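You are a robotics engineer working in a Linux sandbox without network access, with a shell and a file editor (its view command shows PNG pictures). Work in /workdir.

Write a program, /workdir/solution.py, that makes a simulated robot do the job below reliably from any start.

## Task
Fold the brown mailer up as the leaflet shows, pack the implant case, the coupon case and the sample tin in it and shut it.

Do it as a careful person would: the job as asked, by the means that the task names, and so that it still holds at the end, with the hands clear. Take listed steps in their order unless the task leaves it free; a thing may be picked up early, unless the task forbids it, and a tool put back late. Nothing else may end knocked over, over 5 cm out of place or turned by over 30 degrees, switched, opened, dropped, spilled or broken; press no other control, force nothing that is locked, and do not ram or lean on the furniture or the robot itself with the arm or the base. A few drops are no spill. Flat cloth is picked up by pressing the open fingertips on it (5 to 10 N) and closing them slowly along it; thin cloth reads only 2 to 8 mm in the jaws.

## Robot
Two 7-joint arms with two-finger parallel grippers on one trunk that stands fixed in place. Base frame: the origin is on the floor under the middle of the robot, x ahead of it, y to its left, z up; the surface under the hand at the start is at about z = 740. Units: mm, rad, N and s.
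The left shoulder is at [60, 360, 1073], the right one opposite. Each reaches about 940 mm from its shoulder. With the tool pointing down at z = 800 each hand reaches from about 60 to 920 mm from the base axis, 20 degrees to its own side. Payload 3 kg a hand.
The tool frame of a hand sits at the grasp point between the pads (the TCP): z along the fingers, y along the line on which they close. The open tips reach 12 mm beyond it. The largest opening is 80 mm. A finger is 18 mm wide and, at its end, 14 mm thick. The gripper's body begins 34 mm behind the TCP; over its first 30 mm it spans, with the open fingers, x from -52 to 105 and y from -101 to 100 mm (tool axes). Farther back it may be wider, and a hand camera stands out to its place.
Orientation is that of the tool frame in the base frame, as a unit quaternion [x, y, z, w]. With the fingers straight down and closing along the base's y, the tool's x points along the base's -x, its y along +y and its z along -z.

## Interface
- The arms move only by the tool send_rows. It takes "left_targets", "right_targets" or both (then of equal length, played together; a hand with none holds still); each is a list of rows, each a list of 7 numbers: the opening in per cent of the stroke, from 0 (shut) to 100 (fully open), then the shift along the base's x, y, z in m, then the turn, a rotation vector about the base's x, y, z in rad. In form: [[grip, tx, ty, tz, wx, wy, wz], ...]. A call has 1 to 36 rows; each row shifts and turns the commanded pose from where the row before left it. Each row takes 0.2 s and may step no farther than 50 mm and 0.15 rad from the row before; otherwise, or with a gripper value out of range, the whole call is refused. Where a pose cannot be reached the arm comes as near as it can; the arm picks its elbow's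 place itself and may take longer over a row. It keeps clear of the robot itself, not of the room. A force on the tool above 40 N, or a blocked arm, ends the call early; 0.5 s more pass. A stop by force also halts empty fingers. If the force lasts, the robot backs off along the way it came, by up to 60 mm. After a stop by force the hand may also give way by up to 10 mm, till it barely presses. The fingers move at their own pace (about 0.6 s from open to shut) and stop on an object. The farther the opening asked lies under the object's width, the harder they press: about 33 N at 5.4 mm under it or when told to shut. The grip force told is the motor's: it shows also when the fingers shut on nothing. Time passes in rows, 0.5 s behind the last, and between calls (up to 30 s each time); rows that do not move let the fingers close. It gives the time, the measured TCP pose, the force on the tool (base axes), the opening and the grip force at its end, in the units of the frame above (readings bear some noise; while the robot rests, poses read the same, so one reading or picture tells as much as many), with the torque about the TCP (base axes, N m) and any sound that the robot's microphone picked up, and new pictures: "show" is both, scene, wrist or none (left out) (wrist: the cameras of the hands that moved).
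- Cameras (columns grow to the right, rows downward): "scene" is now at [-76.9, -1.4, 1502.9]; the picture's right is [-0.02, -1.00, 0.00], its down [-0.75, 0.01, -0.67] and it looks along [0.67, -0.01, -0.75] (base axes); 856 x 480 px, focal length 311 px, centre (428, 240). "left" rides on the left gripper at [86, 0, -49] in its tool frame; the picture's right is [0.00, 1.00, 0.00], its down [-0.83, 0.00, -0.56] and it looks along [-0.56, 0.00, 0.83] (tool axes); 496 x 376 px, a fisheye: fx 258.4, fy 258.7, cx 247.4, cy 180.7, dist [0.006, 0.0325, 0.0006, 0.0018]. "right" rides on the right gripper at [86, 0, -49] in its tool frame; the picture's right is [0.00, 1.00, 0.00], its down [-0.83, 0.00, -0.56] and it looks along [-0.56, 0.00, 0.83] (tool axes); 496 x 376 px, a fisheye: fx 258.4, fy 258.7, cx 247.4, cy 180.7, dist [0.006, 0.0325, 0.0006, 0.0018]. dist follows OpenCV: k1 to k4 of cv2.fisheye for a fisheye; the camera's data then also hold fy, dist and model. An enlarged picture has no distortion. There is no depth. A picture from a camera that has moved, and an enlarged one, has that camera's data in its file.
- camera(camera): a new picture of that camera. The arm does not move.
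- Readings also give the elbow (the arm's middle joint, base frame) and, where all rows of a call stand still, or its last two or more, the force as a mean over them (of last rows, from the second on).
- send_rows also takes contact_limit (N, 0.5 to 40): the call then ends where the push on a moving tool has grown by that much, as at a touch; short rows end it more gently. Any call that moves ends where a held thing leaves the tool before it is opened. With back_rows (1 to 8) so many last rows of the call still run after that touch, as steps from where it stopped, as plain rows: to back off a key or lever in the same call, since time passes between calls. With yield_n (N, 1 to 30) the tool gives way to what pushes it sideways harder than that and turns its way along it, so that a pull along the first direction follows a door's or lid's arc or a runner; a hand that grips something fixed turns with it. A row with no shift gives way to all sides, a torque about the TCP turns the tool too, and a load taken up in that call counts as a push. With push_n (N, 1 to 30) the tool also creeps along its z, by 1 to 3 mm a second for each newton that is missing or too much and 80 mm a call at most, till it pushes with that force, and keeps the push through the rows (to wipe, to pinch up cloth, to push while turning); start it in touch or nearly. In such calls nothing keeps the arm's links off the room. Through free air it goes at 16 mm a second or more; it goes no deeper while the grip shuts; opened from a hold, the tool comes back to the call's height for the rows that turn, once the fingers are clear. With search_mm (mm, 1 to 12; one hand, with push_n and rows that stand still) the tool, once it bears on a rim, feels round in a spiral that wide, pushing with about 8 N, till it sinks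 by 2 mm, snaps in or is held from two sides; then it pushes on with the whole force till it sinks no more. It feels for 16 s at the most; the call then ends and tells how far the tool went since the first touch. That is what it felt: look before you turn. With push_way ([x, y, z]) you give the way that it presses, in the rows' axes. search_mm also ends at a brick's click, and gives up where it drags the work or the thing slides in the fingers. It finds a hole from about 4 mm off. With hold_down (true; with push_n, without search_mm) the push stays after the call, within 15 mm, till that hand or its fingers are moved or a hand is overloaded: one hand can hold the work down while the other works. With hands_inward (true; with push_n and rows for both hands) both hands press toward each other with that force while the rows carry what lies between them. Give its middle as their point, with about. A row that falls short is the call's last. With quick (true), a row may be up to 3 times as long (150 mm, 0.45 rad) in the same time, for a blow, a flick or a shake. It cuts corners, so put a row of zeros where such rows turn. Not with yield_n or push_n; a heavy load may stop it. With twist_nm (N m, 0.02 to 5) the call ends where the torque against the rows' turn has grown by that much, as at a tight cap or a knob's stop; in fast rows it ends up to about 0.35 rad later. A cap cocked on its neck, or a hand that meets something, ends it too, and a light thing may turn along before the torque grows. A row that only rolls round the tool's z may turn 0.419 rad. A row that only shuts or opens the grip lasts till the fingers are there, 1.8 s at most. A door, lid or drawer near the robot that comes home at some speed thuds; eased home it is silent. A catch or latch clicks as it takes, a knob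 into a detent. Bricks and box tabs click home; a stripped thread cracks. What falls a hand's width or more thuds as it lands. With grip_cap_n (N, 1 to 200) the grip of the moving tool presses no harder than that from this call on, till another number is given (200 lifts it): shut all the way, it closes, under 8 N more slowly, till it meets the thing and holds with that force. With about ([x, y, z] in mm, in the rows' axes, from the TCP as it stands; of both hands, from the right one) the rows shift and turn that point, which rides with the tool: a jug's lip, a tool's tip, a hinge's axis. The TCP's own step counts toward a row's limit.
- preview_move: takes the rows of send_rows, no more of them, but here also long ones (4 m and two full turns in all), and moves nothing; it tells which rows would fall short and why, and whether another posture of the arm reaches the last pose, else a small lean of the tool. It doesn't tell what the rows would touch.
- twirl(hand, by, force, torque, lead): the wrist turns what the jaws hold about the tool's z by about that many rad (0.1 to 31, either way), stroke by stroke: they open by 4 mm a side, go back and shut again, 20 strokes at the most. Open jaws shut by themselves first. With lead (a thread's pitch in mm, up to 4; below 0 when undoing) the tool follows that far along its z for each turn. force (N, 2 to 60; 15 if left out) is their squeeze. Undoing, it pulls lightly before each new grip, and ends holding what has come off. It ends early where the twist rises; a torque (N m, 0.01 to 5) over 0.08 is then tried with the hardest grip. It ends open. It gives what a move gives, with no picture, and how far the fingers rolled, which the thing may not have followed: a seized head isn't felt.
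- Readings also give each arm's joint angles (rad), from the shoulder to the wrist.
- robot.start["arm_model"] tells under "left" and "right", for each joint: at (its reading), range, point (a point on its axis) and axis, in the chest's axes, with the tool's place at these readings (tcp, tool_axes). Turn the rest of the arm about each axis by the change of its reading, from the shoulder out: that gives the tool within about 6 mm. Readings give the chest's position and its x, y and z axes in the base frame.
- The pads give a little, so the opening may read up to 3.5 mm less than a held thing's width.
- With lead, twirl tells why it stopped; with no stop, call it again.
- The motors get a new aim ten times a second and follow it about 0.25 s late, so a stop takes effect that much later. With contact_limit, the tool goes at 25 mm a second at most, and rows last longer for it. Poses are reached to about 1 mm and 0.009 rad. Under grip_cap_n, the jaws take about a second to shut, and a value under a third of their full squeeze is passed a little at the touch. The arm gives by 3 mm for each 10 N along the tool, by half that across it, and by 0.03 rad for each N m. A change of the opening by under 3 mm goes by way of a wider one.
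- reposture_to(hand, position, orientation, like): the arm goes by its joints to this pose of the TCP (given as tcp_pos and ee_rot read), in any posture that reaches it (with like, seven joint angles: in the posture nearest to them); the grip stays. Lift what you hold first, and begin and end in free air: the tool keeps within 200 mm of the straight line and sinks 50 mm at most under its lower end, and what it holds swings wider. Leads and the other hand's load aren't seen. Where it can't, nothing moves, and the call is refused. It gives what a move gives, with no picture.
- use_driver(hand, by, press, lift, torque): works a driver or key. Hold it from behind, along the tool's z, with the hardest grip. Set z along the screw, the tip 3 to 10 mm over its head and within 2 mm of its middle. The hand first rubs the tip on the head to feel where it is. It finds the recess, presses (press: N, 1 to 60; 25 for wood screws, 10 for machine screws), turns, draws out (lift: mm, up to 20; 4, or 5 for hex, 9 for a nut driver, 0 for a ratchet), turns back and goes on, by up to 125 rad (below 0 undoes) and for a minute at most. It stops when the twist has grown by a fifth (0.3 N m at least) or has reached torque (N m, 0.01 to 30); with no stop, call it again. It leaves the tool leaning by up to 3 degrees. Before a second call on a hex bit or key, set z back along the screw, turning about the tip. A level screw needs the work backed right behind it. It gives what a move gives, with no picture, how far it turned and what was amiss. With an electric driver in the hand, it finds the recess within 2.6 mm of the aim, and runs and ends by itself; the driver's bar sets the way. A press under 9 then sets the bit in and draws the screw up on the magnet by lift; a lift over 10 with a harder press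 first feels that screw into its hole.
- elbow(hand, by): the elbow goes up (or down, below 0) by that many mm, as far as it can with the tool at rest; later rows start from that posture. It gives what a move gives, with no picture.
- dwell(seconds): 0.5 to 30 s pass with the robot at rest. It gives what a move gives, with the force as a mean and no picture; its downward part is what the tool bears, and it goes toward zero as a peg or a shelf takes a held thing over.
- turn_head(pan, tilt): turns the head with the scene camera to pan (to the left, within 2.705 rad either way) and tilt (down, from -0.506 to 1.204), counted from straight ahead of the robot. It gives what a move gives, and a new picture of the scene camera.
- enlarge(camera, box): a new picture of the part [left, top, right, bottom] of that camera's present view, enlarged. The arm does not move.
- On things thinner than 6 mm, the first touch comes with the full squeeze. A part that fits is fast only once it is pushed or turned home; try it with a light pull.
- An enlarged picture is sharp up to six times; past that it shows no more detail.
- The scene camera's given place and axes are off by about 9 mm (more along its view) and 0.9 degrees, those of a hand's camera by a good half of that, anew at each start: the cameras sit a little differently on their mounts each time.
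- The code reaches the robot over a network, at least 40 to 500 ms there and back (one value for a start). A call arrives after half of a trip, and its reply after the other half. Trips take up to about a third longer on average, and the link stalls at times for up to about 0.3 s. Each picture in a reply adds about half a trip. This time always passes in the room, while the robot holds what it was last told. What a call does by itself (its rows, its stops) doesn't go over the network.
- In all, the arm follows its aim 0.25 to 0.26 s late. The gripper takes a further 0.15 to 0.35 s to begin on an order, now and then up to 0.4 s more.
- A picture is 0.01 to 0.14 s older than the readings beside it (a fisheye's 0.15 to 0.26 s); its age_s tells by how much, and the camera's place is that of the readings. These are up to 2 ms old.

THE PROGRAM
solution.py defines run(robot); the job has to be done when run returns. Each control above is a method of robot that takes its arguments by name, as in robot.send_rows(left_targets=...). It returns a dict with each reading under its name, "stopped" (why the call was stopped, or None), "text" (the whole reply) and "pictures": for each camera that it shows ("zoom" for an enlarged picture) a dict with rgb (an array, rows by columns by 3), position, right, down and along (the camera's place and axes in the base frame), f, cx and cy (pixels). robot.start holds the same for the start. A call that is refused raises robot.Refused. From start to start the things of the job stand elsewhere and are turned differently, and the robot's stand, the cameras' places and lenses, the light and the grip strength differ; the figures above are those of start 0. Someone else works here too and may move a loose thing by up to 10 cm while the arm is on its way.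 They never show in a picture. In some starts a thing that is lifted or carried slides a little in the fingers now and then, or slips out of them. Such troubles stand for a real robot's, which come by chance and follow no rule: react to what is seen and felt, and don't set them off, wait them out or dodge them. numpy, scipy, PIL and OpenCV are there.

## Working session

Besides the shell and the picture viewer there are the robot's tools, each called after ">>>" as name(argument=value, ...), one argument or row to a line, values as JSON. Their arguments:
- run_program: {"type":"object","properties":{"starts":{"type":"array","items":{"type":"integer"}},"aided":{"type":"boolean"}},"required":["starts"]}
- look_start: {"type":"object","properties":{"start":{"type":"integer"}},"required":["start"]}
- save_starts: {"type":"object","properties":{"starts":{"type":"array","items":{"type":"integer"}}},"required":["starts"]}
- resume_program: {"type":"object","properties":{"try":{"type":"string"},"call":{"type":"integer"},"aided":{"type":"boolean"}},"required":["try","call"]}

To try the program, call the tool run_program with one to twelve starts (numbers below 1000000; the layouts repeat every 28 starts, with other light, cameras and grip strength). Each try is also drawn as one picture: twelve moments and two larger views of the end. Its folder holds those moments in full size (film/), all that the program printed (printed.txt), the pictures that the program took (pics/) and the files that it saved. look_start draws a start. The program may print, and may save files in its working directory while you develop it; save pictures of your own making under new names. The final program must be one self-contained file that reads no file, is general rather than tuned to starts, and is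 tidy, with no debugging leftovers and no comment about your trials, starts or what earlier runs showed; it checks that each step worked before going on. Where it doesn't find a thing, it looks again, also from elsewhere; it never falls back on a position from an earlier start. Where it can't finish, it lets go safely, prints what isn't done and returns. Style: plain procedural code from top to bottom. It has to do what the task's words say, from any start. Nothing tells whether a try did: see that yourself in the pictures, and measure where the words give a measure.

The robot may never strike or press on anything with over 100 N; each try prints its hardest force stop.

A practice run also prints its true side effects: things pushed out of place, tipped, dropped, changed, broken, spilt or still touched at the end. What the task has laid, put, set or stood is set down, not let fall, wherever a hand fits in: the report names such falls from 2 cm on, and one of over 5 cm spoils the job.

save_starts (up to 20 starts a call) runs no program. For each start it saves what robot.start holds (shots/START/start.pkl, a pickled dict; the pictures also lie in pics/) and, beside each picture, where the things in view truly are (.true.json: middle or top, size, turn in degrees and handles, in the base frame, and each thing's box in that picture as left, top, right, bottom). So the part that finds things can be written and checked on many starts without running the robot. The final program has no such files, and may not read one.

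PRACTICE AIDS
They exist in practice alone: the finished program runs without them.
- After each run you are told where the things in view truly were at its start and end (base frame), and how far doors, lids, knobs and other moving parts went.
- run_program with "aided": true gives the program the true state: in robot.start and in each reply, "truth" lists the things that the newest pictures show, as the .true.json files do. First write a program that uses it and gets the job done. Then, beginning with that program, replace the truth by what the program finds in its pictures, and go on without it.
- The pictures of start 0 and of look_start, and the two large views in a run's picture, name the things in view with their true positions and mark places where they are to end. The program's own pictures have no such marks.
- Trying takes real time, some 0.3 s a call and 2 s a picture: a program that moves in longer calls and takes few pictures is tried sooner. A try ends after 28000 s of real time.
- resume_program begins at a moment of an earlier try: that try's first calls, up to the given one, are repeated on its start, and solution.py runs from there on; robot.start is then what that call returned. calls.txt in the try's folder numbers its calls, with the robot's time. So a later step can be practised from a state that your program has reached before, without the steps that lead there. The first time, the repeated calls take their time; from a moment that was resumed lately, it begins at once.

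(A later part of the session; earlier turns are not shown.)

```bash
cd /workdir; cat src/b_vision.py; cat src/e_run.py; cat src/hook.py
```

```text
# ---------------------------------------------------------------- the cameras

def take(camera, reply):
    return dict(reply['pictures'][camera], camera='scene' if camera == 'zoom' else camera)


def mounted(picture, fix=None):
    """The camera's true place and axes; fix is its mount's shift (mm) and turn (mrad) in its own axes."""
    fix = S['mount'][picture['camera']] if fix is None else fix
    axes = np.array([picture['right'], picture['down'], picture['along']]).T
    return picture['position'] + axes @ fix[:3], axes @ Rot.from_rotvec(fix[3:] / 1000).as_matrix()


def project(picture, points, fix=None):
    origin, axes = mounted(picture, fix)
    x, y, z = np.moveaxis((points - origin) @ axes, -1, 0)
    scale = 1 / np.maximum(z, 1)
    if picture.get('model') == 'fisheye':
        radius = np.hypot(x, y) + 1e-9
        angle = np.minimum(np.arctan2(radius, z), 1.5)
        scale = angle * np.polyval([*picture['dist'][::-1], 1], angle ** 2) / radius
    return np.stack([picture['cx'] + picture['f'] * x * scale,
                     picture['cy'] + picture.get('fy', picture['f']) * y * scale], -1)


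def sample(image, pixels):
    return cv2.remap(image, pixels.astype(np.float32), None, cv2.INTER_LINEAR)


def close_up(points, margin):
    """An enlarged picture of the scene camera that takes in these points."""
    scene = S['scene']
    size = vec(*scene['rgb'].shape[1::-1])
    pixels = project(scene, np.array(points))
    span = np.ptp(pixels, axis=0) + 2 * margin * scene['f'] / 900
    span = size * min(0.99, max(span / size))
    corner = np.clip((pixels.min(0) + pixels.max(0) - span) / 2, 0, size - span)
    return take('zoom', call('enlarge', camera='scene', box=[int(n) for n in (*corner, *(corner + span))]))


def hand_view(hand, path=()):
    return take(hand, move(hand, list(path) + [(list(path) or [here(hand)])[-1]], show='wrist'))


def tints(picture):
    """How much redder and how much greener than blue each pixel is, against the table's grey."""
    colour = np.log(cv2.GaussianBlur(picture['rgb'].astype(np.float32), (0, 0), 0.7) + 4)
    red, green = colour[..., 0] - colour[..., 2], colour[..., 1] - colour[..., 2]
    pale = colour[..., 1] > np.median(colour[..., 1]) - 0.2
    counts, edges = np.histogram(red[pale], 38, (-0.4, 0.36))
    grey = pale & (np.abs(red - edges[np.convolve(counts, [1, 2, 1], 'same').argmax()] - 0.01) < 0.05)
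    return red - np.median(red[grey]), green - np.median(green[grey])


def brownness(picture):
    """Above 0 where the picture shows card."""
    red, green = tints(picture)
    return np.minimum(red - 0.27, 3 * green - 0.6 * red)


def fill_hull(image, pixels):
    hull = cv2.convexHull(np.round(np.clip(pixels, -9000, 9000) * 8).astype(np.int32))
    cv2.fillConvexPoly(image, hull, 1, shift=3)


def block(xs, ys, zs):
    return np.array([(x, y, z) for x in xs for y in ys for z in zs], float)


def hidden(picture):
    """The pixels that the robot's arms and hands may cover."""
    mask = np.zeros(picture['rgb'].shape[:2], np.uint8)
    ball = block(*[(-1, 0, 1)] * 3)
    ball /= np.maximum(1, np.linalg.norm(ball, axis=1))[:, None]
    for hand in SIDE:
        position, rotation = measured(hand)
        jaw = width(hand) / 2
        parts = [block((-12, 12), (s * (jaw - 3), s * (jaw + 22)), (15,)) for s in (-1, 1)]
        parts = [np.vstack([part, part * (1.2, 1, 0) + (0, np.sign(part[-1, 1]) * 4, -36)]) for part in parts]
        if picture['camera'] != hand:
            parts += [block((-27, 34), (-106, 106), (-110, -31)), block((-58, 0), (-32, 32), (-112, -50)),
                      block((20, 116), (-28, 28), (-112, -26))]
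        parts = [position + rotation.apply(part) for part in parts]
        if picture['camera'] == 'scene':
            (elbow, wrist, thickness), *links = arm_links(hand, vec(*reading(hand, 'joint angles')))[1:]
            for a, b, radius in [(elbow + 0.3 * (wrist - elbow), wrist, thickness), *links]:
                parts.append(np.vstack([a + (radius + 10) * ball, b + (radius + 10) * ball]))
        for part in parts:
            fill_hull(mask, project(picture, part))
    return mask > 0


def ground(centre, half, height, pitch=1.0):
    """A level grid of points; rows run along x and columns along y."""
    xs, ys = (np.arange(c - h, c + h, pitch) for c, h in zip(centre, np.broadcast_to(half, 2)))
    return np.stack(np.broadcast_arrays(xs[:, None], ys, TABLE + height), -1)


# ---------------------------------------------------------------- measuring the mailer

def rim_points():
    """Points along each panel's outline, on both faces, and the next point of each."""
    points, following, start = {}, [], 0
    for name, (_, _, _, outline) in PANELS.items():
        corners = np.array(outline, float)
        loop = np.vstack([np.linspace(a, b, int(np.linalg.norm(b - a) / 5) + 1, endpoint=False)
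                          for a, b in zip(corners, np.roll(corners, -1, 0))])
        points[name] = np.vstack([np.c_[loop, np.full(len(loop), depth)] for depth in (0, 3)])
        for _ in range(2):
            following += list(start + np.roll(np.arange(len(loop)), -1))
            start += len(loop)
    return points, np.array(following)


RIMS, FOLLOWING = rim_points()
RIM_ENDS = np.cumsum([len(RIMS[name]) for name in PANELS])[:-1]


def card_points(box):
    """Points on the card's edges. A mailer that is tipped rests on its back crease and on what lies lowest behind it."""
    points = np.vstack([RIMS[name] @ rotation.T + shift for name, (rotation, shift) in frames(box).items()])
    if box.get('tipped'):
        points -= (0, 51.5, 0)
        _, v, z = points[points[:, 1] > 25].T
        points = points @ rodrigues((1, 0, 0), np.arctan2(z, v).min()) + (0, 51.5, 0)
    return points @ rodrigues((0, 0, 1), np.radians(box['yaw'])).T + (box['x'], box['y'], TABLE)


def card_pixels(picture, box):
    """The keys 0 to 5 of box, where present, add to the camera's mount."""
    fix = S['mount'][picture['camera']] + [box.get(k, 0) for k in range(6)]
    return project(picture, card_points(box), fix)


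def silhouette(pixels, shape, scale=1.0):
    mask = np.zeros((int(shape[0] * scale), int(shape[1] * scale)), np.uint8)
    for panel in np.split((pixels + 0.5) * scale - 0.5, RIM_ENDS):
        fill_hull(mask, panel)
    return mask


def match_outline(picture, brown, covered, box, reach):
    """Pair points of the model's outline with the nearest border of the card across it."""
    pixels = card_pixels(picture, box)
    along = pixels[FOLLOWING] - pixels
    middle = pixels + along / 2
    normal = along[:, ::-1] * (1, -1) / (np.linalg.norm(along, axis=1)[:, None] + 1e-9)
    model = silhouette(pixels, brown.shape, 3)
    across = sample(model, 3 * (middle[:, None] + normal[:, None] * vec(-2.5, -0.8, 0.8, 2.5)[:, None]) + 1)
    outward = (across[:, 1] > 0) & ~across[:, 2:].any(1)
    inward = (across[:, 2] > 0) & ~across[:, :2].any(1)
    normal[inward] *= -1
    framed = np.all((middle > 6) & (middle < vec(*brown.shape[::-1]) - 7), axis=1)
    index = np.flatnonzero((outward | inward) & framed & (sample(covered, middle[:, None])[:, 0] == 0))
    require(len(index) > 20, 'the mailer is hidden')
    offsets = np.arange(-reach, reach + 3.01, 0.5)
    rays = middle[index, None] + normal[index, None] * offsets[:, None]
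    profile = sample(brown, rays)
    outside = np.lib.stride_tricks.sliding_window_view(profile[:, 1:] <= 0, 6, axis=1).all(2)
    border = (profile[:, :-6] > 0) & outside & (sample(covered, rays[:, :-6]) == 0)
    nearest = np.where(border, np.abs(offsets[:-6]), 999).argmin(1)
    rows = np.flatnonzero(border.any(1))
    inner, outer = profile[rows, nearest[rows]], profile[rows, nearest[rows] + 1]
    found = middle[index[rows]] + normal[index[rows]] * (offsets[nearest[rows]] + 0.5 * inner / (inner - outer))[:, None]
    return index[rows], found, normal[index[rows]], len(index)


def misfit(picture, box, matches):
    index, found, normal, _ = matches
    pixels = card_pixels(picture, box)
    return np.sum(((pixels[index] + pixels[FOLLOWING[index]]) / 2 - found) * normal, axis=1)


def fit_roughly(picture, brown, covered, box, spread):
    """Vary one value at a time until the model covers the card in the picture."""
    card, unseen = (cv2.resize(np.float32(m), None, fx=0.25, fy=0.25, interpolation=cv2.INTER_AREA)
                    for m in (brown > 0, covered))
    best = dict(box)

    def cost(guess):
        wrong = np.abs(silhouette(card_pixels(picture, guess), brown.shape, 0.25) - card) * (1 - unseen)
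        return wrong.sum() + 4 * sum(((guess[k] - box[k]) / spread[k]) ** 2 for k in spread)

    lowest = cost(best)
    for stride in (1.5, 0.8, 0.4, 0.2):
        for key in spread:
            for change in (stride * spread[key], -stride * spread[key]):
                while (trial := cost({**best, key: best[key] + change})) < lowest:
                    best[key], lowest = best[key] + change, trial
    return best


def fit_card(picture, box, spread):
    """Fit the values named in spread. Returns them, the share of the outline that fits, and the matches."""
    brown, covered = brownness(picture), hidden(picture).astype(np.uint8)
    keys, sigma = list(spread), vec(*spread.values())
    start = vec(*(box[k] for k in keys))
    box = fit_roughly(picture, brown, covered, box, spread)
    for reach in (14, 10, 7, 5, 4, 3, 3):
        matches = match_outline(picture, brown, covered, box, reach)
        error = misfit(picture, box, matches)
        slopes = np.stack([(misfit(picture, {**box, k: box[k] + 0.1}, matches) - error) * 10 for k in keys], 1)
        weight = 0.2 / (1 + (4 * error / reach) ** 2)
        drift = vec(*(box[k] for k in keys)) - start
        change = np.linalg.solve(slopes.T * weight @ slopes + np.diag(sigma ** -2),
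                                 -slopes.T @ (weight * error) - drift / sigma ** 2)
        box.update(zip(keys, start + drift + change))
    return box, np.sum(np.abs(misfit(picture, box, matches)) < 1.5) / matches[3], matches


def look(expected=None):
    """Measure the mailer anew; expected gives a guess for the folds that have just been worked."""
    BOX.update(expected or {})
    folds = {k: 12 if k in (expected or {}) else 3 for k in FOLDS if BOX[k] or k in (expected or {})}
    for margin, doubt, stances in ((35, 1, (False,)), (130, 2.5, (False, True))):
        picture = close_up(card_points(BOX), margin)
        spread = {'x': 6 * doubt ** 2, 'y': 6 * doubt ** 2, 'yaw': 2.5 * doubt, **{k: s * doubt for k, s in folds.items()}}
        fits = [fit_card(picture, {**BOX, 'tipped': tipped}, spread) for tipped in stances]
        box, share, _ = max(fits, key=lambda fit: fit[1] - 0.1 * fit[0]['tipped'])
        if share > 0.6:
            BOX.update({key: box[key] for key in spread})
            return
    raise Trouble('the mailer does not look as it should')


def find_blank(picture):
    """Find the flat blank anywhere on the table."""
    grid = ground((550, 0), (450, 600), 2, 4)
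    card = (sample(brownness(picture), project(picture, grid)) > 0).astype(np.uint8)
    count, labels, stats, _ = cv2.connectedComponentsWithStats(card)
    require(count > 1 and stats[1:, 4].max() * 16 > 50000, 'no blank is to be seen')
    card = labels == 1 + stats[1:, 4].argmax()
    best = None
    for yaw in range(-270, 90, 4):
        box = {**dict.fromkeys(FOLDS, 0), 'x': 550, 'y': 0, 'yaw': yaw}
        model = silhouette((card_points(box) - grid[0, 0])[:, 1::-1] / 4, card.shape) > 0
        shift = np.argwhere(card).mean(0) - np.argwhere(model).mean(0)
        wrong = np.sum(np.roll(model, np.round(shift).astype(int), (0, 1)) != card)
        if best is None or wrong < best[0]:
            best = wrong, {**box, 'x': 550 + 4 * shift[0], 'y': 4 * shift[1]}
    box, share, _ = fit_card(picture, best[1], {'x': 10, 'y': 10, 'yaw': 3})
    require(share > 0.3, 'the blank is not clearly seen')
    BOX.update(box)


def calibrate():
    """Find how the cameras sit on their mounts from several views of the flat blank."""
    loose = dict(enumerate((6, 6, 6, 10, 10, 10)))
    views = []

    def add(picture):
        _, share, matches = fit_card(picture, {**BOX, **dict.fromkeys(loose, 0)},
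                                     {'x': 12, 'y': 12, 'yaw': 2, **loose})
        require(share > 0.6, 'a view of the blank is unclear')
        views.append((picture, matches))

    for hand, azimuths in (('left', (100, 240)), ('right', (-100,))):
        for azimuth in azimuths:
            place = world(0, 40, 250) + 110 * vec(cos(azimuth), sin(azimuth), 0)
            place[0] = min(place[0], 600)
            travel(hand, pose(place, spin('z', azimuth - 180) * DOWN))
            add(hand_view(hand))
        rest(hand)
    add(close_up(card_points(BOX), 40))
    cameras = list(S['mount'])

    def errors(values):
        mounts = dict(zip(cameras, values[3:].reshape(3, 6)))
        out = [values[3:] / np.tile([4, 4, 4, 8, 8, 8], 3) * 1.5]
        for picture, matches in views:
            change = mounts[picture['camera']] - S['mount'][picture['camera']]
            out.append(misfit(picture, {**dict(zip(('x', 'y', 'yaw'), values)), **dict(enumerate(change))}, matches))
        return np.concatenate(out)

    fit = least_squares(errors, np.r_[BOX['x'], BOX['y'], BOX['yaw'], np.zeros(18)], loss='soft_l1')
    mounts = fit.x[3:].reshape(3, 6)
    require(np.median(np.abs(fit.fun)) < 0.8 and np.abs(mounts[:, :3]).max() < 25, 'the views do not agree')
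    S['mount'] = dict(zip(cameras, mounts))
    BOX.update(zip(('x', 'y', 'yaw'), fit.x))
    return [picture for picture, _ in views]


# ---------------------------------------------------------------- the job

def back_off():
    """After a step that failed: set down what is carried, take the hands away and measure the mailer."""
    hand, S['carrying'] = S['carrying'], None
    if hand and width(hand) > 30:
        set_down(hand, shifted(here(hand), z=6 - tip_height(hand)), 10)
    rest_both(keep=(('flap', 154), ('flap', 195)))
    if 'edge' in S:
        look()


def attempt(task, step, *arguments):
    """Do a step, and try it again if it does not work."""
    S['task'] = task
    for tries_left in (2, 1, 0):
        try:
            return step(*arguments)
        except (Trouble, S['robot'].Refused) as trouble:
            print(f'Trying to {task}: {trouble}.')
            back_off()
            require(tries_left, str(trouble))


def run(robot):
    S.clear()
    S.update(robot=robot, reply=robot.start, aim={}, carrying=None, items={}, packed=[], holds=dict.fromkeys(SIDE),
             mount={camera: np.zeros(6) for camera in ('scene', *SIDE)})
    S['bad turns'] = []
    BOX.update(dict.fromkeys(FOLDS, 0), x=500, y=0, yaw=-90)
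    S['opening'] = {hand: min(80, width(hand)) for hand in SIDE}
    read_arm_models(robot.start)
    for hand in SIDE:
        take_aim_from_readings(hand)
    try:
        attempt('find the blank and the things', measure_room)
        attempt("slide the blank to the table's edge", slide_to_edge)
        attempt('start the back crease', start_back_wall)
        attempt('fold the front wall', fold_front_wall)
        attempt('raise the back wall', raise_back_wall)
        attempt('fold the back wall', fold_back_wall)
        attempt('slide the mailer in from the edge', slide_to_work_place)
        for hand in SIDE:
            attempt(f'fold the {hand} back ear', fold_back_ear, hand)
            attempt(f'fold the {hand} front ear', fold_front_ear, hand)
        for hand in SIDE:
            attempt(f'start the {hand} wall', start_side_wall, hand)
        attempt('lock the left wall', lock_left_wall)
        attempt('lock the right wall', lock_right_wall)
        for hand in SIDE:
            attempt(f'seat the {hand} wall', seat_side_wall, hand)
        attempt('pack the implant case', pack, 'implant case', -24)
        attempt('pack the coupon case', pack, 'coupon case', 29)
        attempt('pack the sample tin', pack, 'sample tin', -18)
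        attempt('shut the lid', shut_lid)
        print('The mailer is folded, packed and shut.')
    except (Trouble, robot.Refused) as trouble:
        print(f"Not done: I could not {S['task']} ({trouble}), nor do the steps after it.")
        try:
            rest_both()
        except (Trouble, robot.Refused):
            print('A hand could not be taken clear.')


# ======== development hook (not part of the final program)
import pickle, base64, time, copy, traceback
np.set_printoptions(precision=1, suppress=True, linewidth=220)
D = {'n': 0, 'truth': {}, 'k': 0}
NAMES = {'front wall': 'front', 'back wall': 'back', 'lid': 'lid', 'tuck flap': 'tuck'}
for _s in SIDE:
    NAMES.update({_s + ' front ear': _s + ' front ear', _s + ' back ear': _s + ' back ear', _s + ' outer wall': _s + ' wall', _s + ' wall top': _s + ' strip', _s + ' inner wall': _s + ' inner wall', _s + ' lid wing': _s + ' wing'})
def short(k):
    return {'front': 'F', 'back': 'B', 'lid': 'Lid', 'tuck': 'T'}.get(k) or (k if ' ' not in k else {'front ear': 'eF', 'back ear': 'eB', 'wall': 'o', 'strip': 't', 'inner wall': 'i', 'wing': 'w'}[k.split(' ', 1)[1]] + k[0].upper())
def true_box(T):
    out = {}
    for t in T:
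        if t['name'] == 'brown mailer': out.update(x=t['centre'][0], y=t['centre'][1], yaw=t['yaw'], tilt=t['tilt'], z=t['centre'][2])
        elif 'now' in t: out[NAMES[t['name'].replace('brown mailer ', '')]] = t['now']
    return out
def hands():
    if not BOX: return ''
    return ' '.join('|%s %s F%s w%.1f' % (h[0], in_box(measured(h)[0] + measured(h)[1].apply([0, 0, TIP])), force(h), width(h)) for h in SIDE)
def log(*a):
    open('log.txt', 'a').write(' '.join(map(str, a)) + '\n')
_call = call
def call(control, **kw):
    D['n'] += 1
    try: r = _call(control, **kw)
    except S['robot'].Refused as e: log('#%d' % D['n'], control, 'REFUSED', str(e)[:200]); D['n'] -= 0; raise
    import sys
    f = sys._getframe(1)
    while f.f_code.co_name in ('play', 'move', 'grip', 'travel', 'push_down', 'hold_down', 'ease', 'close_up', 'call', 'hand_view', 'carry', 'skim', 'try_move'): f = f.f_back
    extra = [l[:150] for l in r['text'].split('\n') if not any(l.startswith(k) for k in ('clock', 'left_', 'right_', 'chest', 'head pan', 'left joints', 'right joints', 'stops so far'))]
    log('#%d t=%.0f %s:%d %s' % (D['n'], S['reply']['clock'], f.f_code.co_name, f.f_lineno, '' if control == 'send_rows' else control[:6]), hands() if control != 'enlarge' else '', *(['>', extra] if extra and control != 'enlarge' else []))
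    if control != 'enlarge' and 'arm' in S:
        open('joints.txt', 'a').write('#%d %s room %.0f L %s R %s\n' % (D['n'], f.f_code.co_name, room_between('left', vec(*reading('left', 'joint angles'))), *(np.degrees(reading(h, 'joint angles')).round().astype(int).tolist() for h in SIDE)))
    if r.get('pictures'):
        D['truth'] = r.get('truth', [])
        pics = {k: dict(p, rgb=cv2.imencode('.png', p['rgb'])[1]) for k, p in r['pictures'].items()}
        pickle.dump({'pics': pics, 'reply': {k: v for k, v in S['reply'].items() if k != 'pictures'}, 'truth': D['truth'], 'BOX': dict(BOX), 'mount': S['mount'], 'arm': S['arm'], 'who': f.f_code.co_name, 'look': D.get('look'), 'edge': S.get('edge')}, open('view_%03d.pkl' % D['n'], 'wb'))
    return r
def compare(tag=''):
    T = true_box(D['truth'])
    if 'x' not in T: log('    ', tag, 'seen', {short(k): round(float(v), 1) for k, v in BOX.items() if v}); return
    e = in_box(vec(T['x'], T['y'], TABLE))
    log('    ', tag, 'at %.0f %.0f %.0f err u%.1f v%.1f yaw%.1f' % (BOX['x'], BOX['y'], BOX['yaw'], e[0], e[1], T['yaw'] - BOX['yaw']), 'tilt%s' % T['tilt'] if T['tilt'] else '',
        ' '.join('%s=%.0f/%.0f' % (short(k), T[k], BOX[k]) for k in FOLDS if k in T and (abs(T[k]) > 2.5 or abs(BOX[k]) > 2.5)))
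_fit_card = fit_card
def fit_card(*a):
    out = _fit_card(*a); D['share'] = out[1], out[2][3]; return out
_look = look
def look(*a, **k):
    D['look'] = a
    try: return _look(*a, **k)
    finally: compare('share %.2f/%d' % D.get('share', (0, 0))); D['look'] = None
def spy(tag=''):
    close_up(card_points(BOX), 60); T = true_box(D['truth'])
    log('     SPY', tag, ' '.join('%s=%.0f' % (short(k), T[k]) for k in FOLDS if abs(T.get(k, 0)) > 2.5), *([in_box(vec(T['x'], T['y'], T['z'])), 'yaw', T['yaw'], 'tilt', T['tilt']] if 'x' in T else []))
def checkpoint(k, task):
    state = {'S': {a: v for a, v in S.items() if a not in ('robot', 'reply', 'survey')}, 'BOX': dict(BOX), 'n': D['n'], 'task': task}
    if 'scene' in S: state['S']['scene'] = dict(S['scene'], rgb=S['scene']['rgb'].shape)
    state['S']['aim'] = {h: (p, R.as_quat()) for h, (p, R) in S['aim'].items()}
    pickle.dump(state, open('state_%02d.pkl' % k, 'wb')); log('== step', k, task, 'call', D['n'], 'real %.0f' % (time.time() - D['t0']))
def restore(blob):
    state = pickle.loads(base64.b64decode(blob)); S.update(state['S']); BOX.update(state['BOX']); D['n'] = state['n']
    S['scene']['rgb'] = np.zeros(S['scene']['rgb'], np.uint8)
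    S['aim'] = {h: (p, Rot.from_quat(q)) for h, (p, q) in S['aim'].items()}
D['t0'] = time.time()
_attempt, _read_arm_models, _find_item, _require = attempt, read_arm_models, find_item, require
def read_arm_models(start):
    if 'blob' not in D: _read_arm_models(start)
def require(c, text):
    if not c: log('  !!', text)
    _require(c, text)
def find_item(picture, name, *a):
    r = _find_item(picture, name, *a); t = [t for t in D['truth'] if t['name'] == name]
    log('     item', name, r, *([t[0]['centre'], t[0]['yaw'], t[0]['tilt']] if t else []))
    return r
def attempt(task, step, *a):
    D['k'] += 1
    if D['k'] < D.get('from', 0): return
    if D['k'] == D.get('from'): restore(D['blob'])
    checkpoint(D['k'], task)
    if D['k'] > D['stop']: S['task'] = task; raise Trouble('dev stop')
    try: return _attempt(task, step, *a)
    except (Trouble, S['robot'].Refused): raise
    except Exception: log(traceback.format_exc()); raise
```

```bash
cd /workdir; cat src/c_items.py; cat mk.py; cat ed.py; cat lg; cat sm; cat dev/x4.py; ls dev
```

```text
# ---------------------------------------------------------------- measuring the table and the things to pack

def find_edge(pictures):
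    """The x of the table's near edge, from hand cameras that look down from over the table."""
    found = []
    for picture in pictures:
        origin, _ = mounted(picture)
        grid = ground(((origin[0] + 170) / 2, BOX['y']), ((origin[0] - 170) / 2, 260), 0)
        pixels = project(picture, grid)
        light = sample(picture['rgb'].astype(np.float32).mean(2), pixels)
        card = sample(np.float32((brownness(picture) > 0) | hidden(picture)), pixels) > 0
        spoilt = cv2.dilate(np.uint8(card | (light == 0)), np.ones((15, 15), np.uint8)) > 0
        light = cv2.GaussianBlur(light / np.percentile(light[~spoilt], 90), (0, 0), 1.5)
        ahead = np.roll(light, -5, axis=0)
        step = np.where(spoilt | (ahead < 0.8), 0, cv2.Sobel(light, cv2.CV_32F, 0, 1) / 8)
        found += list(grid[step.argmax(0), 0, 0][step.max(0) > 0.025])
    require(len(found) > 80, "the table's edge is not seen")
    found = np.array(found)
    crowd = (np.abs(found[:, None] - found) < 3).sum(1)
    return found[np.abs(found - found[crowd.argmax()]) < 3].mean()


def item_colour(picture, name, strength):
    """The pixels that have the colour of a case, or of the red band on the tin's label."""
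    red, green = tints(picture)
    if name == 'implant case':
        return (red < -0.35 * strength) & (green < -0.05 * strength)
    if name == 'coupon case':
        return (green - red > 0.28 * strength) & (green > -0.03)
    return (red > 0.12 * strength) & (red - green > 0.7 * red)


def fit_case(points, name, origin, level):
    """Fit a case to the points of its colour, laid out at the height of its top."""
    length, breadth, height = ITEMS[name]
    ways = np.c_[cos(np.arange(0, 360, 10)), sin(np.arange(0, 360, 10))]
    reach = (points @ ways.T).max(0)
    shrink = 1 - height / (origin[2] - TABLE - level + height)
    middle, best = (points.min(0) + points.max(0)) / 2, None
    for yaw in range(180):
        top = middle + spin('z', yaw).apply(block((2 - length / 2, length / 2 - 2), (2 - breadth / 2, breadth / 2 - 2), (0,)))[:, :2]
        corners = np.vstack([top, origin[:2] + (top - origin[:2]) * shrink])
        gap = reach - 2 - (corners @ ways.T).max(0)
        shift = 2 * gap @ ways / len(ways)
        error = np.hypot(np.std(gap - ways @ shift), gap.mean() / 2)
        if best is None or error < best[0]:
            best = error, vec(*(middle + shift), yaw)
    return best


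def fit_tin(points, picture, level):
    """The red band lies off the tin's middle; the print on the rest of the label shows which way."""
    middle, size, yaw = cv2.minAreaRect(points.astype(np.float32))
    if size[0] < size[1]:
        size, yaw = size[::-1], yaw + 90
    light = np.log(picture['rgb'].astype(np.float32).mean(2) + 4)
    grain = []
    for side in (-1, 1):
        patch = spin('z', yaw).apply(block(np.arange(-11, 12), side * np.arange(6, 15), (0,))) + (*middle, TABLE + level)
        patch = sample(light, project(picture, patch.reshape(23, 9, 3)))
        grain.append(np.abs(patch[:, 4:] - 2 * patch[:, 2:-2] + patch[:, :-4]).mean())
    side = 1 if grain[1] > grain[0] else -1
    error = np.hypot(size[0] - 33, size[1] - 7) / 3
    return error, vec(*(middle + side * 8.5 * vec(-sin(yaw), cos(yaw))), yaw)


def find_item(picture, name, centre=(550, 0), half=(400, 640), floor=0):
    """Where a thing lies (x, y, yaw of its length), or None. A sheen pales its colour, so a weak one counts too."""
    level = floor + ITEMS[name][2]
    grid = ground(centre, half, level)
    for strength in (1, 0.5):
        mask = np.uint8(sample(np.float32(item_colour(picture, name, strength)), project(picture, grid)) > 0.5)
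        count, labels, stats, _ = cv2.connectedComponentsWithStats(cv2.dilate(mask, np.ones((7, 7), np.uint8)))
        fits = []
        for label in range(1, count):
            if 150 < stats[label, 4] < 9000:
                points = grid[(labels == label) & (mask > 0)][:, :2]
                fits.append(fit_tin(points, picture, level) if name == 'sample tin'
                            else fit_case(points, name, mounted(picture)[0], level))
        error, place = min(fits, key=lambda fit: fit[0], default=(99, None))
        if error < 3:
            return place
    return None


def survey():
    """Look over the working part of the table and note where the things lie. Returns those seen."""
    picture = close_up([(S['edge'], -560, TABLE), (S['edge'], 560, TABLE), (S['edge'] + 480, 0, TABLE)], 0)
    seen = {name: place for name in ITEMS if name not in S['packed'] and (place := find_item(picture, name)) is not None}
    S['items'].update(seen)
    S['survey'] = picture
    return seen


def locate(name):
    """Find a thing on the table: with the scene camera, else with each hand's camera in turn."""
    rest_both()
    if name in survey():
        return
    for hand in sorted(SIDE, key=lambda side: SIDE[side] * S['items'].get(name, (0, 0))[1]):
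        for x, y in ((170, 430), (170, 200), (380, 400), (380, 150)):
            travel(hand, pose(vec(min(S['edge'] + x, 700), -SIDE[hand] * y, TABLE + 300), DOWN))
            place = find_item(hand_view(hand), name)
            if place is not None:
                S['items'][name] = place
                return
        rest(hand)
    raise Trouble(f'the {name} is not to be seen')


# ---------------------------------------------------------------- handling the things to pack

GRIP_DEPTH = 10         # how far the fingertips reach down a thing's sides


def lean_from_shoulder(hand, name, turn):
    """How far a hand leans along and across a thing so near its shoulder that the arm would be cramped."""
    away = S['items'][name][:2] - S['arm'][hand]['points'][0][:2]
    lean = np.clip((325 - np.linalg.norm(away)) / 3.8, 0, 22)
    return spin('z', -turn).apply([*away, 0])[:2] * lean / np.linalg.norm(away)


def in_the_way(name, turn):
    """What the open fingers or the gripper's body would meet on the way down to a thing."""
    solids = {'mailer': card_points(BOX)}
    for other, (x, y, yaw) in S['items'].items():
        if other != name and other not in S['packed']:
            top = block(np.linspace(-0.5, 0.5, 9), np.linspace(-0.5, 0.5, 7), (1,)) * ITEMS[other]
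            solids[other] = spin('z', yaw).apply(top) + (x, y, TABLE)
    met = []
    for other, points in solids.items():
        x, y, z = spin('z', -turn).apply(points - (*S['items'][name][:2], TABLE)).T
        fingers = (abs(x) < 13) & (abs(y) < 60) & (z > 6)
        body = ((abs(x) < 36) & (abs(y) < 108) | (abs(x + 27) < 85) & (abs(y) < 36)) & (z > 48)
        if np.any(fingers | body):
            met.append(other)
    return met


def turn_across(hand, name):
    """The turn from DOWN in which a hand closes across a thing's breadth with the most room."""
    place, shoulder = S['items'][name], S['arm'][hand]['points'][0][:2]
    middle = np.degrees(np.arctan2(*(place[:2] - shoulder)[::-1])) + 45

    def cost(turn):
        ends = place[:2] + spin('z', turn).apply([(-116, 0, 0), (0, 105, 0), (0, -105, 0)])[:, :2]
        return (((turn - middle) / 130) ** 4 + abs(turn) / 300 + max(0, 165 - distances(ends, shoulder).min()) / 15
                + abs(lean_from_shoulder(hand, name, turn)[1]) / 8 + 8 * len(in_the_way(name, turn))
                + 5 * sum(abs(turn - bad) < 40 for bad in S['bad turns']))

    turns = np.arange(0, 360, 30) if name == 'sample tin' else place[2] + vec(0, 180)
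    return min((turns - middle + 180) % 360 - 180 + middle, key=cost)


def hand_for(name):
    return 'left' if S['items'][name][1] > 0 else 'right'


def hemmed_in_by(name):
    return in_the_way(name, turn_across(hand_for(name), name))


def over_item(hand, name, height):
    """The open hand with its fingertips at a height over a thing's top. Low down it leans little across the thing."""
    turn, limit = turn_across(hand, name), 8.5 + height / 4
    along, across = lean_from_shoulder(hand, name, turn)
    rotation = spin('z', turn) * spin('y', along) * spin('x', -np.clip(across, -limit, limit)) * DOWN
    return pose(vec(*S['items'][name][:2], TABLE + ITEMS[name][2] + height) - rotation.apply([0, 0, TIP]), rotation, 80)


def lies_under(hand, name, height, trusting):
    """Bring the open hand over a thing and tell whether its camera shows the thing where it was.

    When trusting, a picture that shows no such thing leaves the scene camera's word standing.
    """
    place, over = S['items'][name], over_item(hand, name, height)
    position, rotation = measured(hand)
    near = np.linalg.norm(position - over[0]) < 130 and (rotation * over[1].inv()).magnitude() < 0.8
    if not try_move(hand, paced(20, over) if near else travel(hand, over)):
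        S['bad turns'].append(turn_across(hand, name))
        return False
    seen = find_item(hand_view(hand), name, place[:2], 170)
    if seen is None:
        if not trusting and height > 40:
            locate(name)
        return trusting
    if np.linalg.norm(seen[:2] - place[:2]) < 6 and (name == 'sample tin' or abs(sin(seen[2] - place[2])) < 0.1):
        return True
    S['items'][name] = seen
    return False


def pick(name, needed):
    """Take a thing by its top and lift it a little. Returns the hand. The round tin gives way to a case."""
    locate(name)
    S['bad turns'] = []
    for count in range(8):
        if 'sample tin' in hemmed_in_by(name):
            set_aside('sample tin', needed)
            S['bad turns'] = []
        require('mailer' not in hemmed_in_by(name), f'the {name} lies too near the mailer')
        hand, trusting = hand_for(name), count in (3, 6)
        rest(OTHER[hand])
        if lies_under(hand, name, 43, trusting) and lies_under(hand, name, 8, trusting):
            if not move(hand, paced(5, over_item(hand, name, -GRIP_DEPTH)), contact_limit=6)['stopped']:
                grip(hand, 0)
                if is_held(hand, name):
                    S['carrying'], S['picked turn'] = hand, turn_across(hand, name)
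                    carry(name, paced(8, shifted(here(hand), z=25)))
                    return hand
                grip(hand, 80)
            try_move(hand, lifted(hand, 73))
            locate(name)
        elif tip_height(hand) < 55:
            try_move(hand, lifted(hand, 73))
    raise Trouble(f'the hand did not get hold of the {name}')


def is_held(hand, name):
    return abs(width(hand) - ITEMS[name][1] + 1) < 4


def carry(name, path):
    hand = S['carrying']
    move(hand, path)
    require(is_held(hand, name), f'the {name} is not in the fingers')


def carry_low(name, spot, turn):
    """Carry a thing just over the table to a spot, and turn it there from the way it was picked."""
    hand = S['carrying']
    position = vec(*spot[:2], S['aim'][hand][0][2])
    turns = np.linspace(S['picked turn'], turn, 4)
    carry(name, paced(20, *(pose(position, spin('z', angle) * DOWN) for angle in turns)))


def set_down(hand, goal, play_mm=25):
    """Lower what the hand holds until it bears or the goal is reached, and let go."""
    move(hand, paced(4, goal), contact_limit=4)
    S['carrying'] = None
    grip(hand, width(hand) + play_mm, 3)


def distances(points, place):
    return np.linalg.norm(np.array(points)[:, :2] - place[:2], axis=1)


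def free_spot(name, needed):
    """A bare place on the table near a thing, off the ground that is needed and away from the others."""
    picture, place = S['survey'], S['items'][name]
    light = np.log(cv2.GaussianBlur(picture['rgb'].astype(np.float32), (0, 0), 1.5) + 4)
    others = [other for key, other in S['items'].items() if key != name]
    side, radius, spots = np.sign(place[1]), np.hypot(*ITEMS[name][:2]) / 2, []
    for x, y, _ in block(np.arange(max(S['edge'] + 70, 390), 720, 20), np.arange(270, 570, 15), (0,)):
        spot, beyond = vec(x, side * y), max(0, y - 435) / 2
        patch = sample(light, project(picture, ground((x, side * (y - beyond)), (55, 55 + beyond), 0, 4)))
        roughness = max(np.abs(np.diff(patch, axis=axis)).max() for axis in (0, 1))
        room, apart = distances(needed, spot).min() - radius, distances(others, spot).min()
        if room > 16 and apart > 90 and (roughness < 0.06 or not beyond):
            spots.append((np.linalg.norm(spot - place[:2]) + 3000 * max(0, roughness - 0.06) + max(0, 320 - y)
                          + 10 * max(0, 35 - room) + 5 * max(0, 120 - apart), *spot))
    require(spots, f'there is no free place for the {name}')
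    return min(spots)[1:]


def set_aside(name, needed):
    hand = pick(name, needed)
    spot, height = free_spot(name, needed), TABLE + ITEMS[name][2] - GRIP_DEPTH + TIP
    carry_low(name, spot, 0)
    carry(name, [pose(vec(*spot, height + 10), DOWN)])
    set_down(hand, pose(vec(*spot, height - 1), DOWN))
    S['items'][name] = vec(*spot, 0)
    rest(hand)
    survey()


def make_room(needed):
    """Set aside each thing that lies on the ground marked by these points."""
    survey()
    for _ in range(6):
        names = [name for name, place in S['items'].items()
                 if distances(needed, place).min() < np.hypot(*ITEMS[name][:2]) / 2 + 12]
        if not names:
            return
        set_aside(max(names, key=lambda name: abs(S['items'][name][1])), needed)
    raise Trouble('things still lie in the way')


"""python3 - < mk.py reads its words from mk.args:  final | hook [stop=N] | resume RUN N [stop=N] [extra=file]"""
import glob,base64,sys,os
a=os.environ.get('A','hook').split(); kw=dict(w.split('=') for w in a if '=' in w); a=[w for w in a if '=' not in w]
src=''.join(open(f).read() for f in sorted(glob.glob('/workdir/src/[a-e]_*.py')))
if a[0]!='final':
    src+=open('/workdir/src/hook.py').read()
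    src+="D['stop']=%d\n"%int(kw.get('stop',99))
    if a[0]=='resume':
        f=glob.glob(f'/workdir/runs/{a[1]}*/state_{int(a[2]):02d}.pkl')[0]
        import pickle; st=pickle.load(open(f,'rb')); print(f.split('/')[-2],'call',st['n'],st['task'])
        src+="D['from']=%d\nD['blob']=%r\n"%(int(a[2]),base64.b64encode(open(f,'rb').read()))
    if 'extra' in kw: src+=open(kw['extra']).read()
compile(src,'s','exec'); open('/workdir/solution.py','w').write(src)
A,B,C,D,E_='/workdir/src/a_base.py','/workdir/src/b_vision.py','/workdir/src/c_items.py','/workdir/src/d_steps.py','/workdir/src/e_run.py'
def sub(f, a, b, n=1):
    s=open(f).read(); assert s.count(a)>=1, (f,a); assert n==0 or s.count(a)==n,(f,a,s.count(a)); open(f,'w').write(s.replace(a,b))
def redef(f, name, text):
    """replace the top-level function name by text"""
    import re
    s=open(f).read(); i=s.index('def %s('%name); m=re.search(r'\n\n\n(?=\S)|\n*\Z', s[i:]); open(f,'w').write(s[:i]+text.strip('\n')+s[i+m.start():])
#!/bin/sh
# lg RUN FROM TO : part of a log
sed -n "/^== step $2 /,/^== step ${3:-99} /p" runs/$1*/log.txt | grep -v -e ' enlarg *$' -e ' rest:' -e ' let_go:' | grep -v -P ' rise:[^>]*$' | grep -v -P ' repost [^>]*$' | sed -e 's/ t=[0-9]*//' -e 's/  */ /g' -e 's/\[ /[/g' -e 's/\.0\b//g' -e 's/hand out of reach, approached as far as the arm can//' | cut -c1-${W:-200}
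#!/bin/sh
# sm RUN [FROM] : summary of a log
for d in runs/$1*; do echo "#### $d"; sed -n "/^== step ${2:-1} /,\$p" $d/log.txt | grep -e '^== step' -e share -e '!!' -e REFUSED -e stopped -e 'out of reach' | sed -e 's/ t=[0-9]*//' -e 's/  */ /g' -e 's/|l .* > / > /' -e 's/real [0-9]*//' | cut -c1-${W:-230}; done
import os
def spy2(tag):
    close_up(card_points(BOX), 60); out=[]
    for t in D['truth']:
        if 'now' in t and any(k in t['name'] for k in ('lid','tuck','front wall','back wall')): out.append('%s=%.1f(z%d)'%(short(NAMES[t['name'].replace('brown mailer ','')]),t['now'],t['centre'][2]))
        if t['name']=='brown mailer': out.append('box%s yaw%.0f'%(in_box(vec(*t['centre']))[:2],t['yaw']-BOX['yaw']))
    log('   SPY',tag,*out)
def after(name):
    f=globals()[name]
    def g(*a):
        r=f(*a); spy2('%s %s -> %s'%(name,a,r)); return r
    globals()[name]=g
for _n in ('stroke_wing','leave_wing','bend_tuck'): after(_n)
_shut,_press=shut_lid,press_lid
def press_lid():
    spy2('before press'); r=_press(); spy2('pressed, seen %.1f share %s'%(r,D['share'])); call('dwell',seconds=20); spy2('later'); return r
def shut_lid():
    global WING_GAP,TUCK
    k=int(S['edge']+abs(S['robot'].start['left_tcp_pos'][0]))%4
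    WING_GAP,TUCK=((12,(104,112)),(12,(104,112)),(0,(104,112)),(12,(122,112)))[k]
    log('   SPY variant',k,WING_GAP,TUCK,os.getcwd())
    _shut()
arm.py
card.py
e1.py
e10.py
e11.py
e12.py
e13.py
e14.py
e15.py
e16.py
e17.py
e18.py
e19.py
e2.py
e20.py
e21.py
e22.py
e23.py
e24.py
e25.py
e26.py
e27.py
e28.py
e29.py
e3.py
e30.py
e31.py
e32.py
e33.py
e34.py
e35.py
e36.py
e37.py
e38.py
e39.py
e4.py
e40.py
e41.py
e42.py
e43.py
e44.py
e45.py
e46.py
e47.py
e48.py
e49.py
e5.py
e50.py
e51.py
e52.py
e6.py
e7.py
e8.py
e9.py
edge.py
gap.py
geo.py
handview.py
lib0.py
lib1.py
rectall.py
src_098
steps.py
steps2.py
steps3.py
steps4.py
t_arm.py
x1.py
x2.py
x3.py
x4.py
## context 8: d_steps/e_run written. ./mk hook [stop=N] | ./mk resume RUN STEP [stop=N] | ./mk final
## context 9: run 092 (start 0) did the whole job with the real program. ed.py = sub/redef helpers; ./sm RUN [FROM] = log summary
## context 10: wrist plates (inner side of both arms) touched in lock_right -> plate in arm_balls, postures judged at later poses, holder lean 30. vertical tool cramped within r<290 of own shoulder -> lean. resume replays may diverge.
```

```bash
cd /workdir; sed -n '/^def lid_at/,$p' dev/src_098/d_steps.py; ls runs | tail -40
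```

```text
def lid_at(elevation):
    return {'back': 87, 'lid': elevation - 87}


def beside_wing(hand, u, ahead, span=56, opening=None):
    """The jaws astride the upright lid from the side, the front pad this far ahead of the lid's middle."""
    s = SIDE[hand]
    return astride(lid_at(90), vec(s * u, 180.5, 1.5 + ahead - span / 2), 90 - s * 75, -s, span if opening is None else opening)


def pinch_wing(hand, opening):
    """Stroke a wing forward and inward and press it toward the lid."""
    move(hand, travel(hand, beside_wing(hand, 175, -34)) + paced(20, beside_wing(hand, 120, -34)))
    span = max(opening, 6)
    move(hand, [beside_wing(hand, 82 + 40 * cos(angle), 40 * sin(angle) - 14) for angle in range(-20, 91, 8)]
         + [beside_wing(hand, u, 26) for u in (78, 73, 68, 63, 58)]
         + [beside_wing(hand, 58, 1.5 + w / 2, w) for w in (48, 36, 24, 16)]
         + [beside_wing(hand, 58, span - 1.5, span, opening)] * 4)


def release_wing(hand):
    move(hand, [beside_wing(hand, 58, 4.5, 6, 50)] * 2 + [beside_wing(hand, 58, 26, 50)] * 2
         + [beside_wing(hand, u, 28, 50) for u in (66, 76, 90, 110, 140, 170)])


def round_tuck(elevation, fold, lean, depth):
    """One fingertip on the bent tuck flap, depth from its crease, and the other pad behind the lid."""
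    angles = {**lid_at(elevation), 'tuck': fold}
    front, crease = on_panel('tuck', -5, 220 + depth, angles, 0), on_panel('lid', -5, 220, angles, 0)
    closing = vec(0, cos(lean), sin(lean))
    span = np.linalg.solve(np.c_[closing[1:], (cos(elevation), sin(elevation))], (crease - front)[1:])[0] + 1
    return tips_at(front + closing * span / 2, tool(180, 0, -lean), span)


def bend_tuck():
    crease = on_panel('lid', -5, 220, lid_at(90))

    def behind(fold):
        point = crease + 44 * vec(0, cos(90 + fold), sin(90 + fold))
        return tips_at(point + (0, 22 + 14 * np.clip((95 - fold) / 15, 0, 1), 0), tool(180), 44)

    move('left', travel('left', shifted(behind(-25), z=50)) + paced(20, behind(-25)))
    move('left', [behind(fold) for fold in range(-15, 100, 8)] + [round_tuck(90, fold, 0, 44) for fold in (105, 112, 118, 122, 122)])


def on_lid(elevation, lean):
    return opened(pad_at(on_panel('lid', -5, 186, lid_at(elevation), 0), tool(180, 0, -lean), (0, 1), 0, 46), 48)


def shut_lid():
    """Stand the lid up, fold its wings and its tuck flap, and guide all three into the mailer."""
    rest_both()
    look()
    pinch_lid()
    move('left', [lid_corner(*angles) for angles in np.linspace((BOX['back'], BOX['lid']), (87, 3), 16)])
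    S['holds']['left'] = 'lid'
    pinch_wing('right', 0)
    require(4 < width('right') < 9, 'the right wing is not folded')
    S['holds'].update(left=None, right='lid')
    release_lid()
    pinch_wing('left', 11)
    release_wing('left')
    bend_tuck()
    release_wing('right')
    rest('right')
    move('left', [round_tuck(e, 122 - 10 * (e - 90) / 55, (e - 90) / 3, 44 - 0.8 * max(0, e - 138)) for e in range(94, 151, 4)])
    move('left', [on_lid(elevation, min(19, 173 - elevation)) for elevation in range(153, 178, 3)])
    move('left', [on_lid(180, -4), on_lid(182, -4)])
    rest('left')
    look({'lid': 91, 'tuck': 89, 'left wing': 90, 'right wing': 100})
    require(BOX['lid'] > 80, 'the lid is not shut')


092_start0
093_start1
093_start10
093_start2
093_start3
093_start4
093_start6
094_start13
095_start1
095_start10
095_start3
095_start4
096_start3
097_start10
098_start10
098_start11
098_start12
098_start13
098_start2
098_start3
098_start4
098_start5
098_start6
098_start7
098_start8
098_start9
099_start12
100_start0
101_start0
101_start1
101_start10
101_start11
101_start12
101_start2
101_start3
101_start4
101_start5
101_start6
101_start7
101_start8
```

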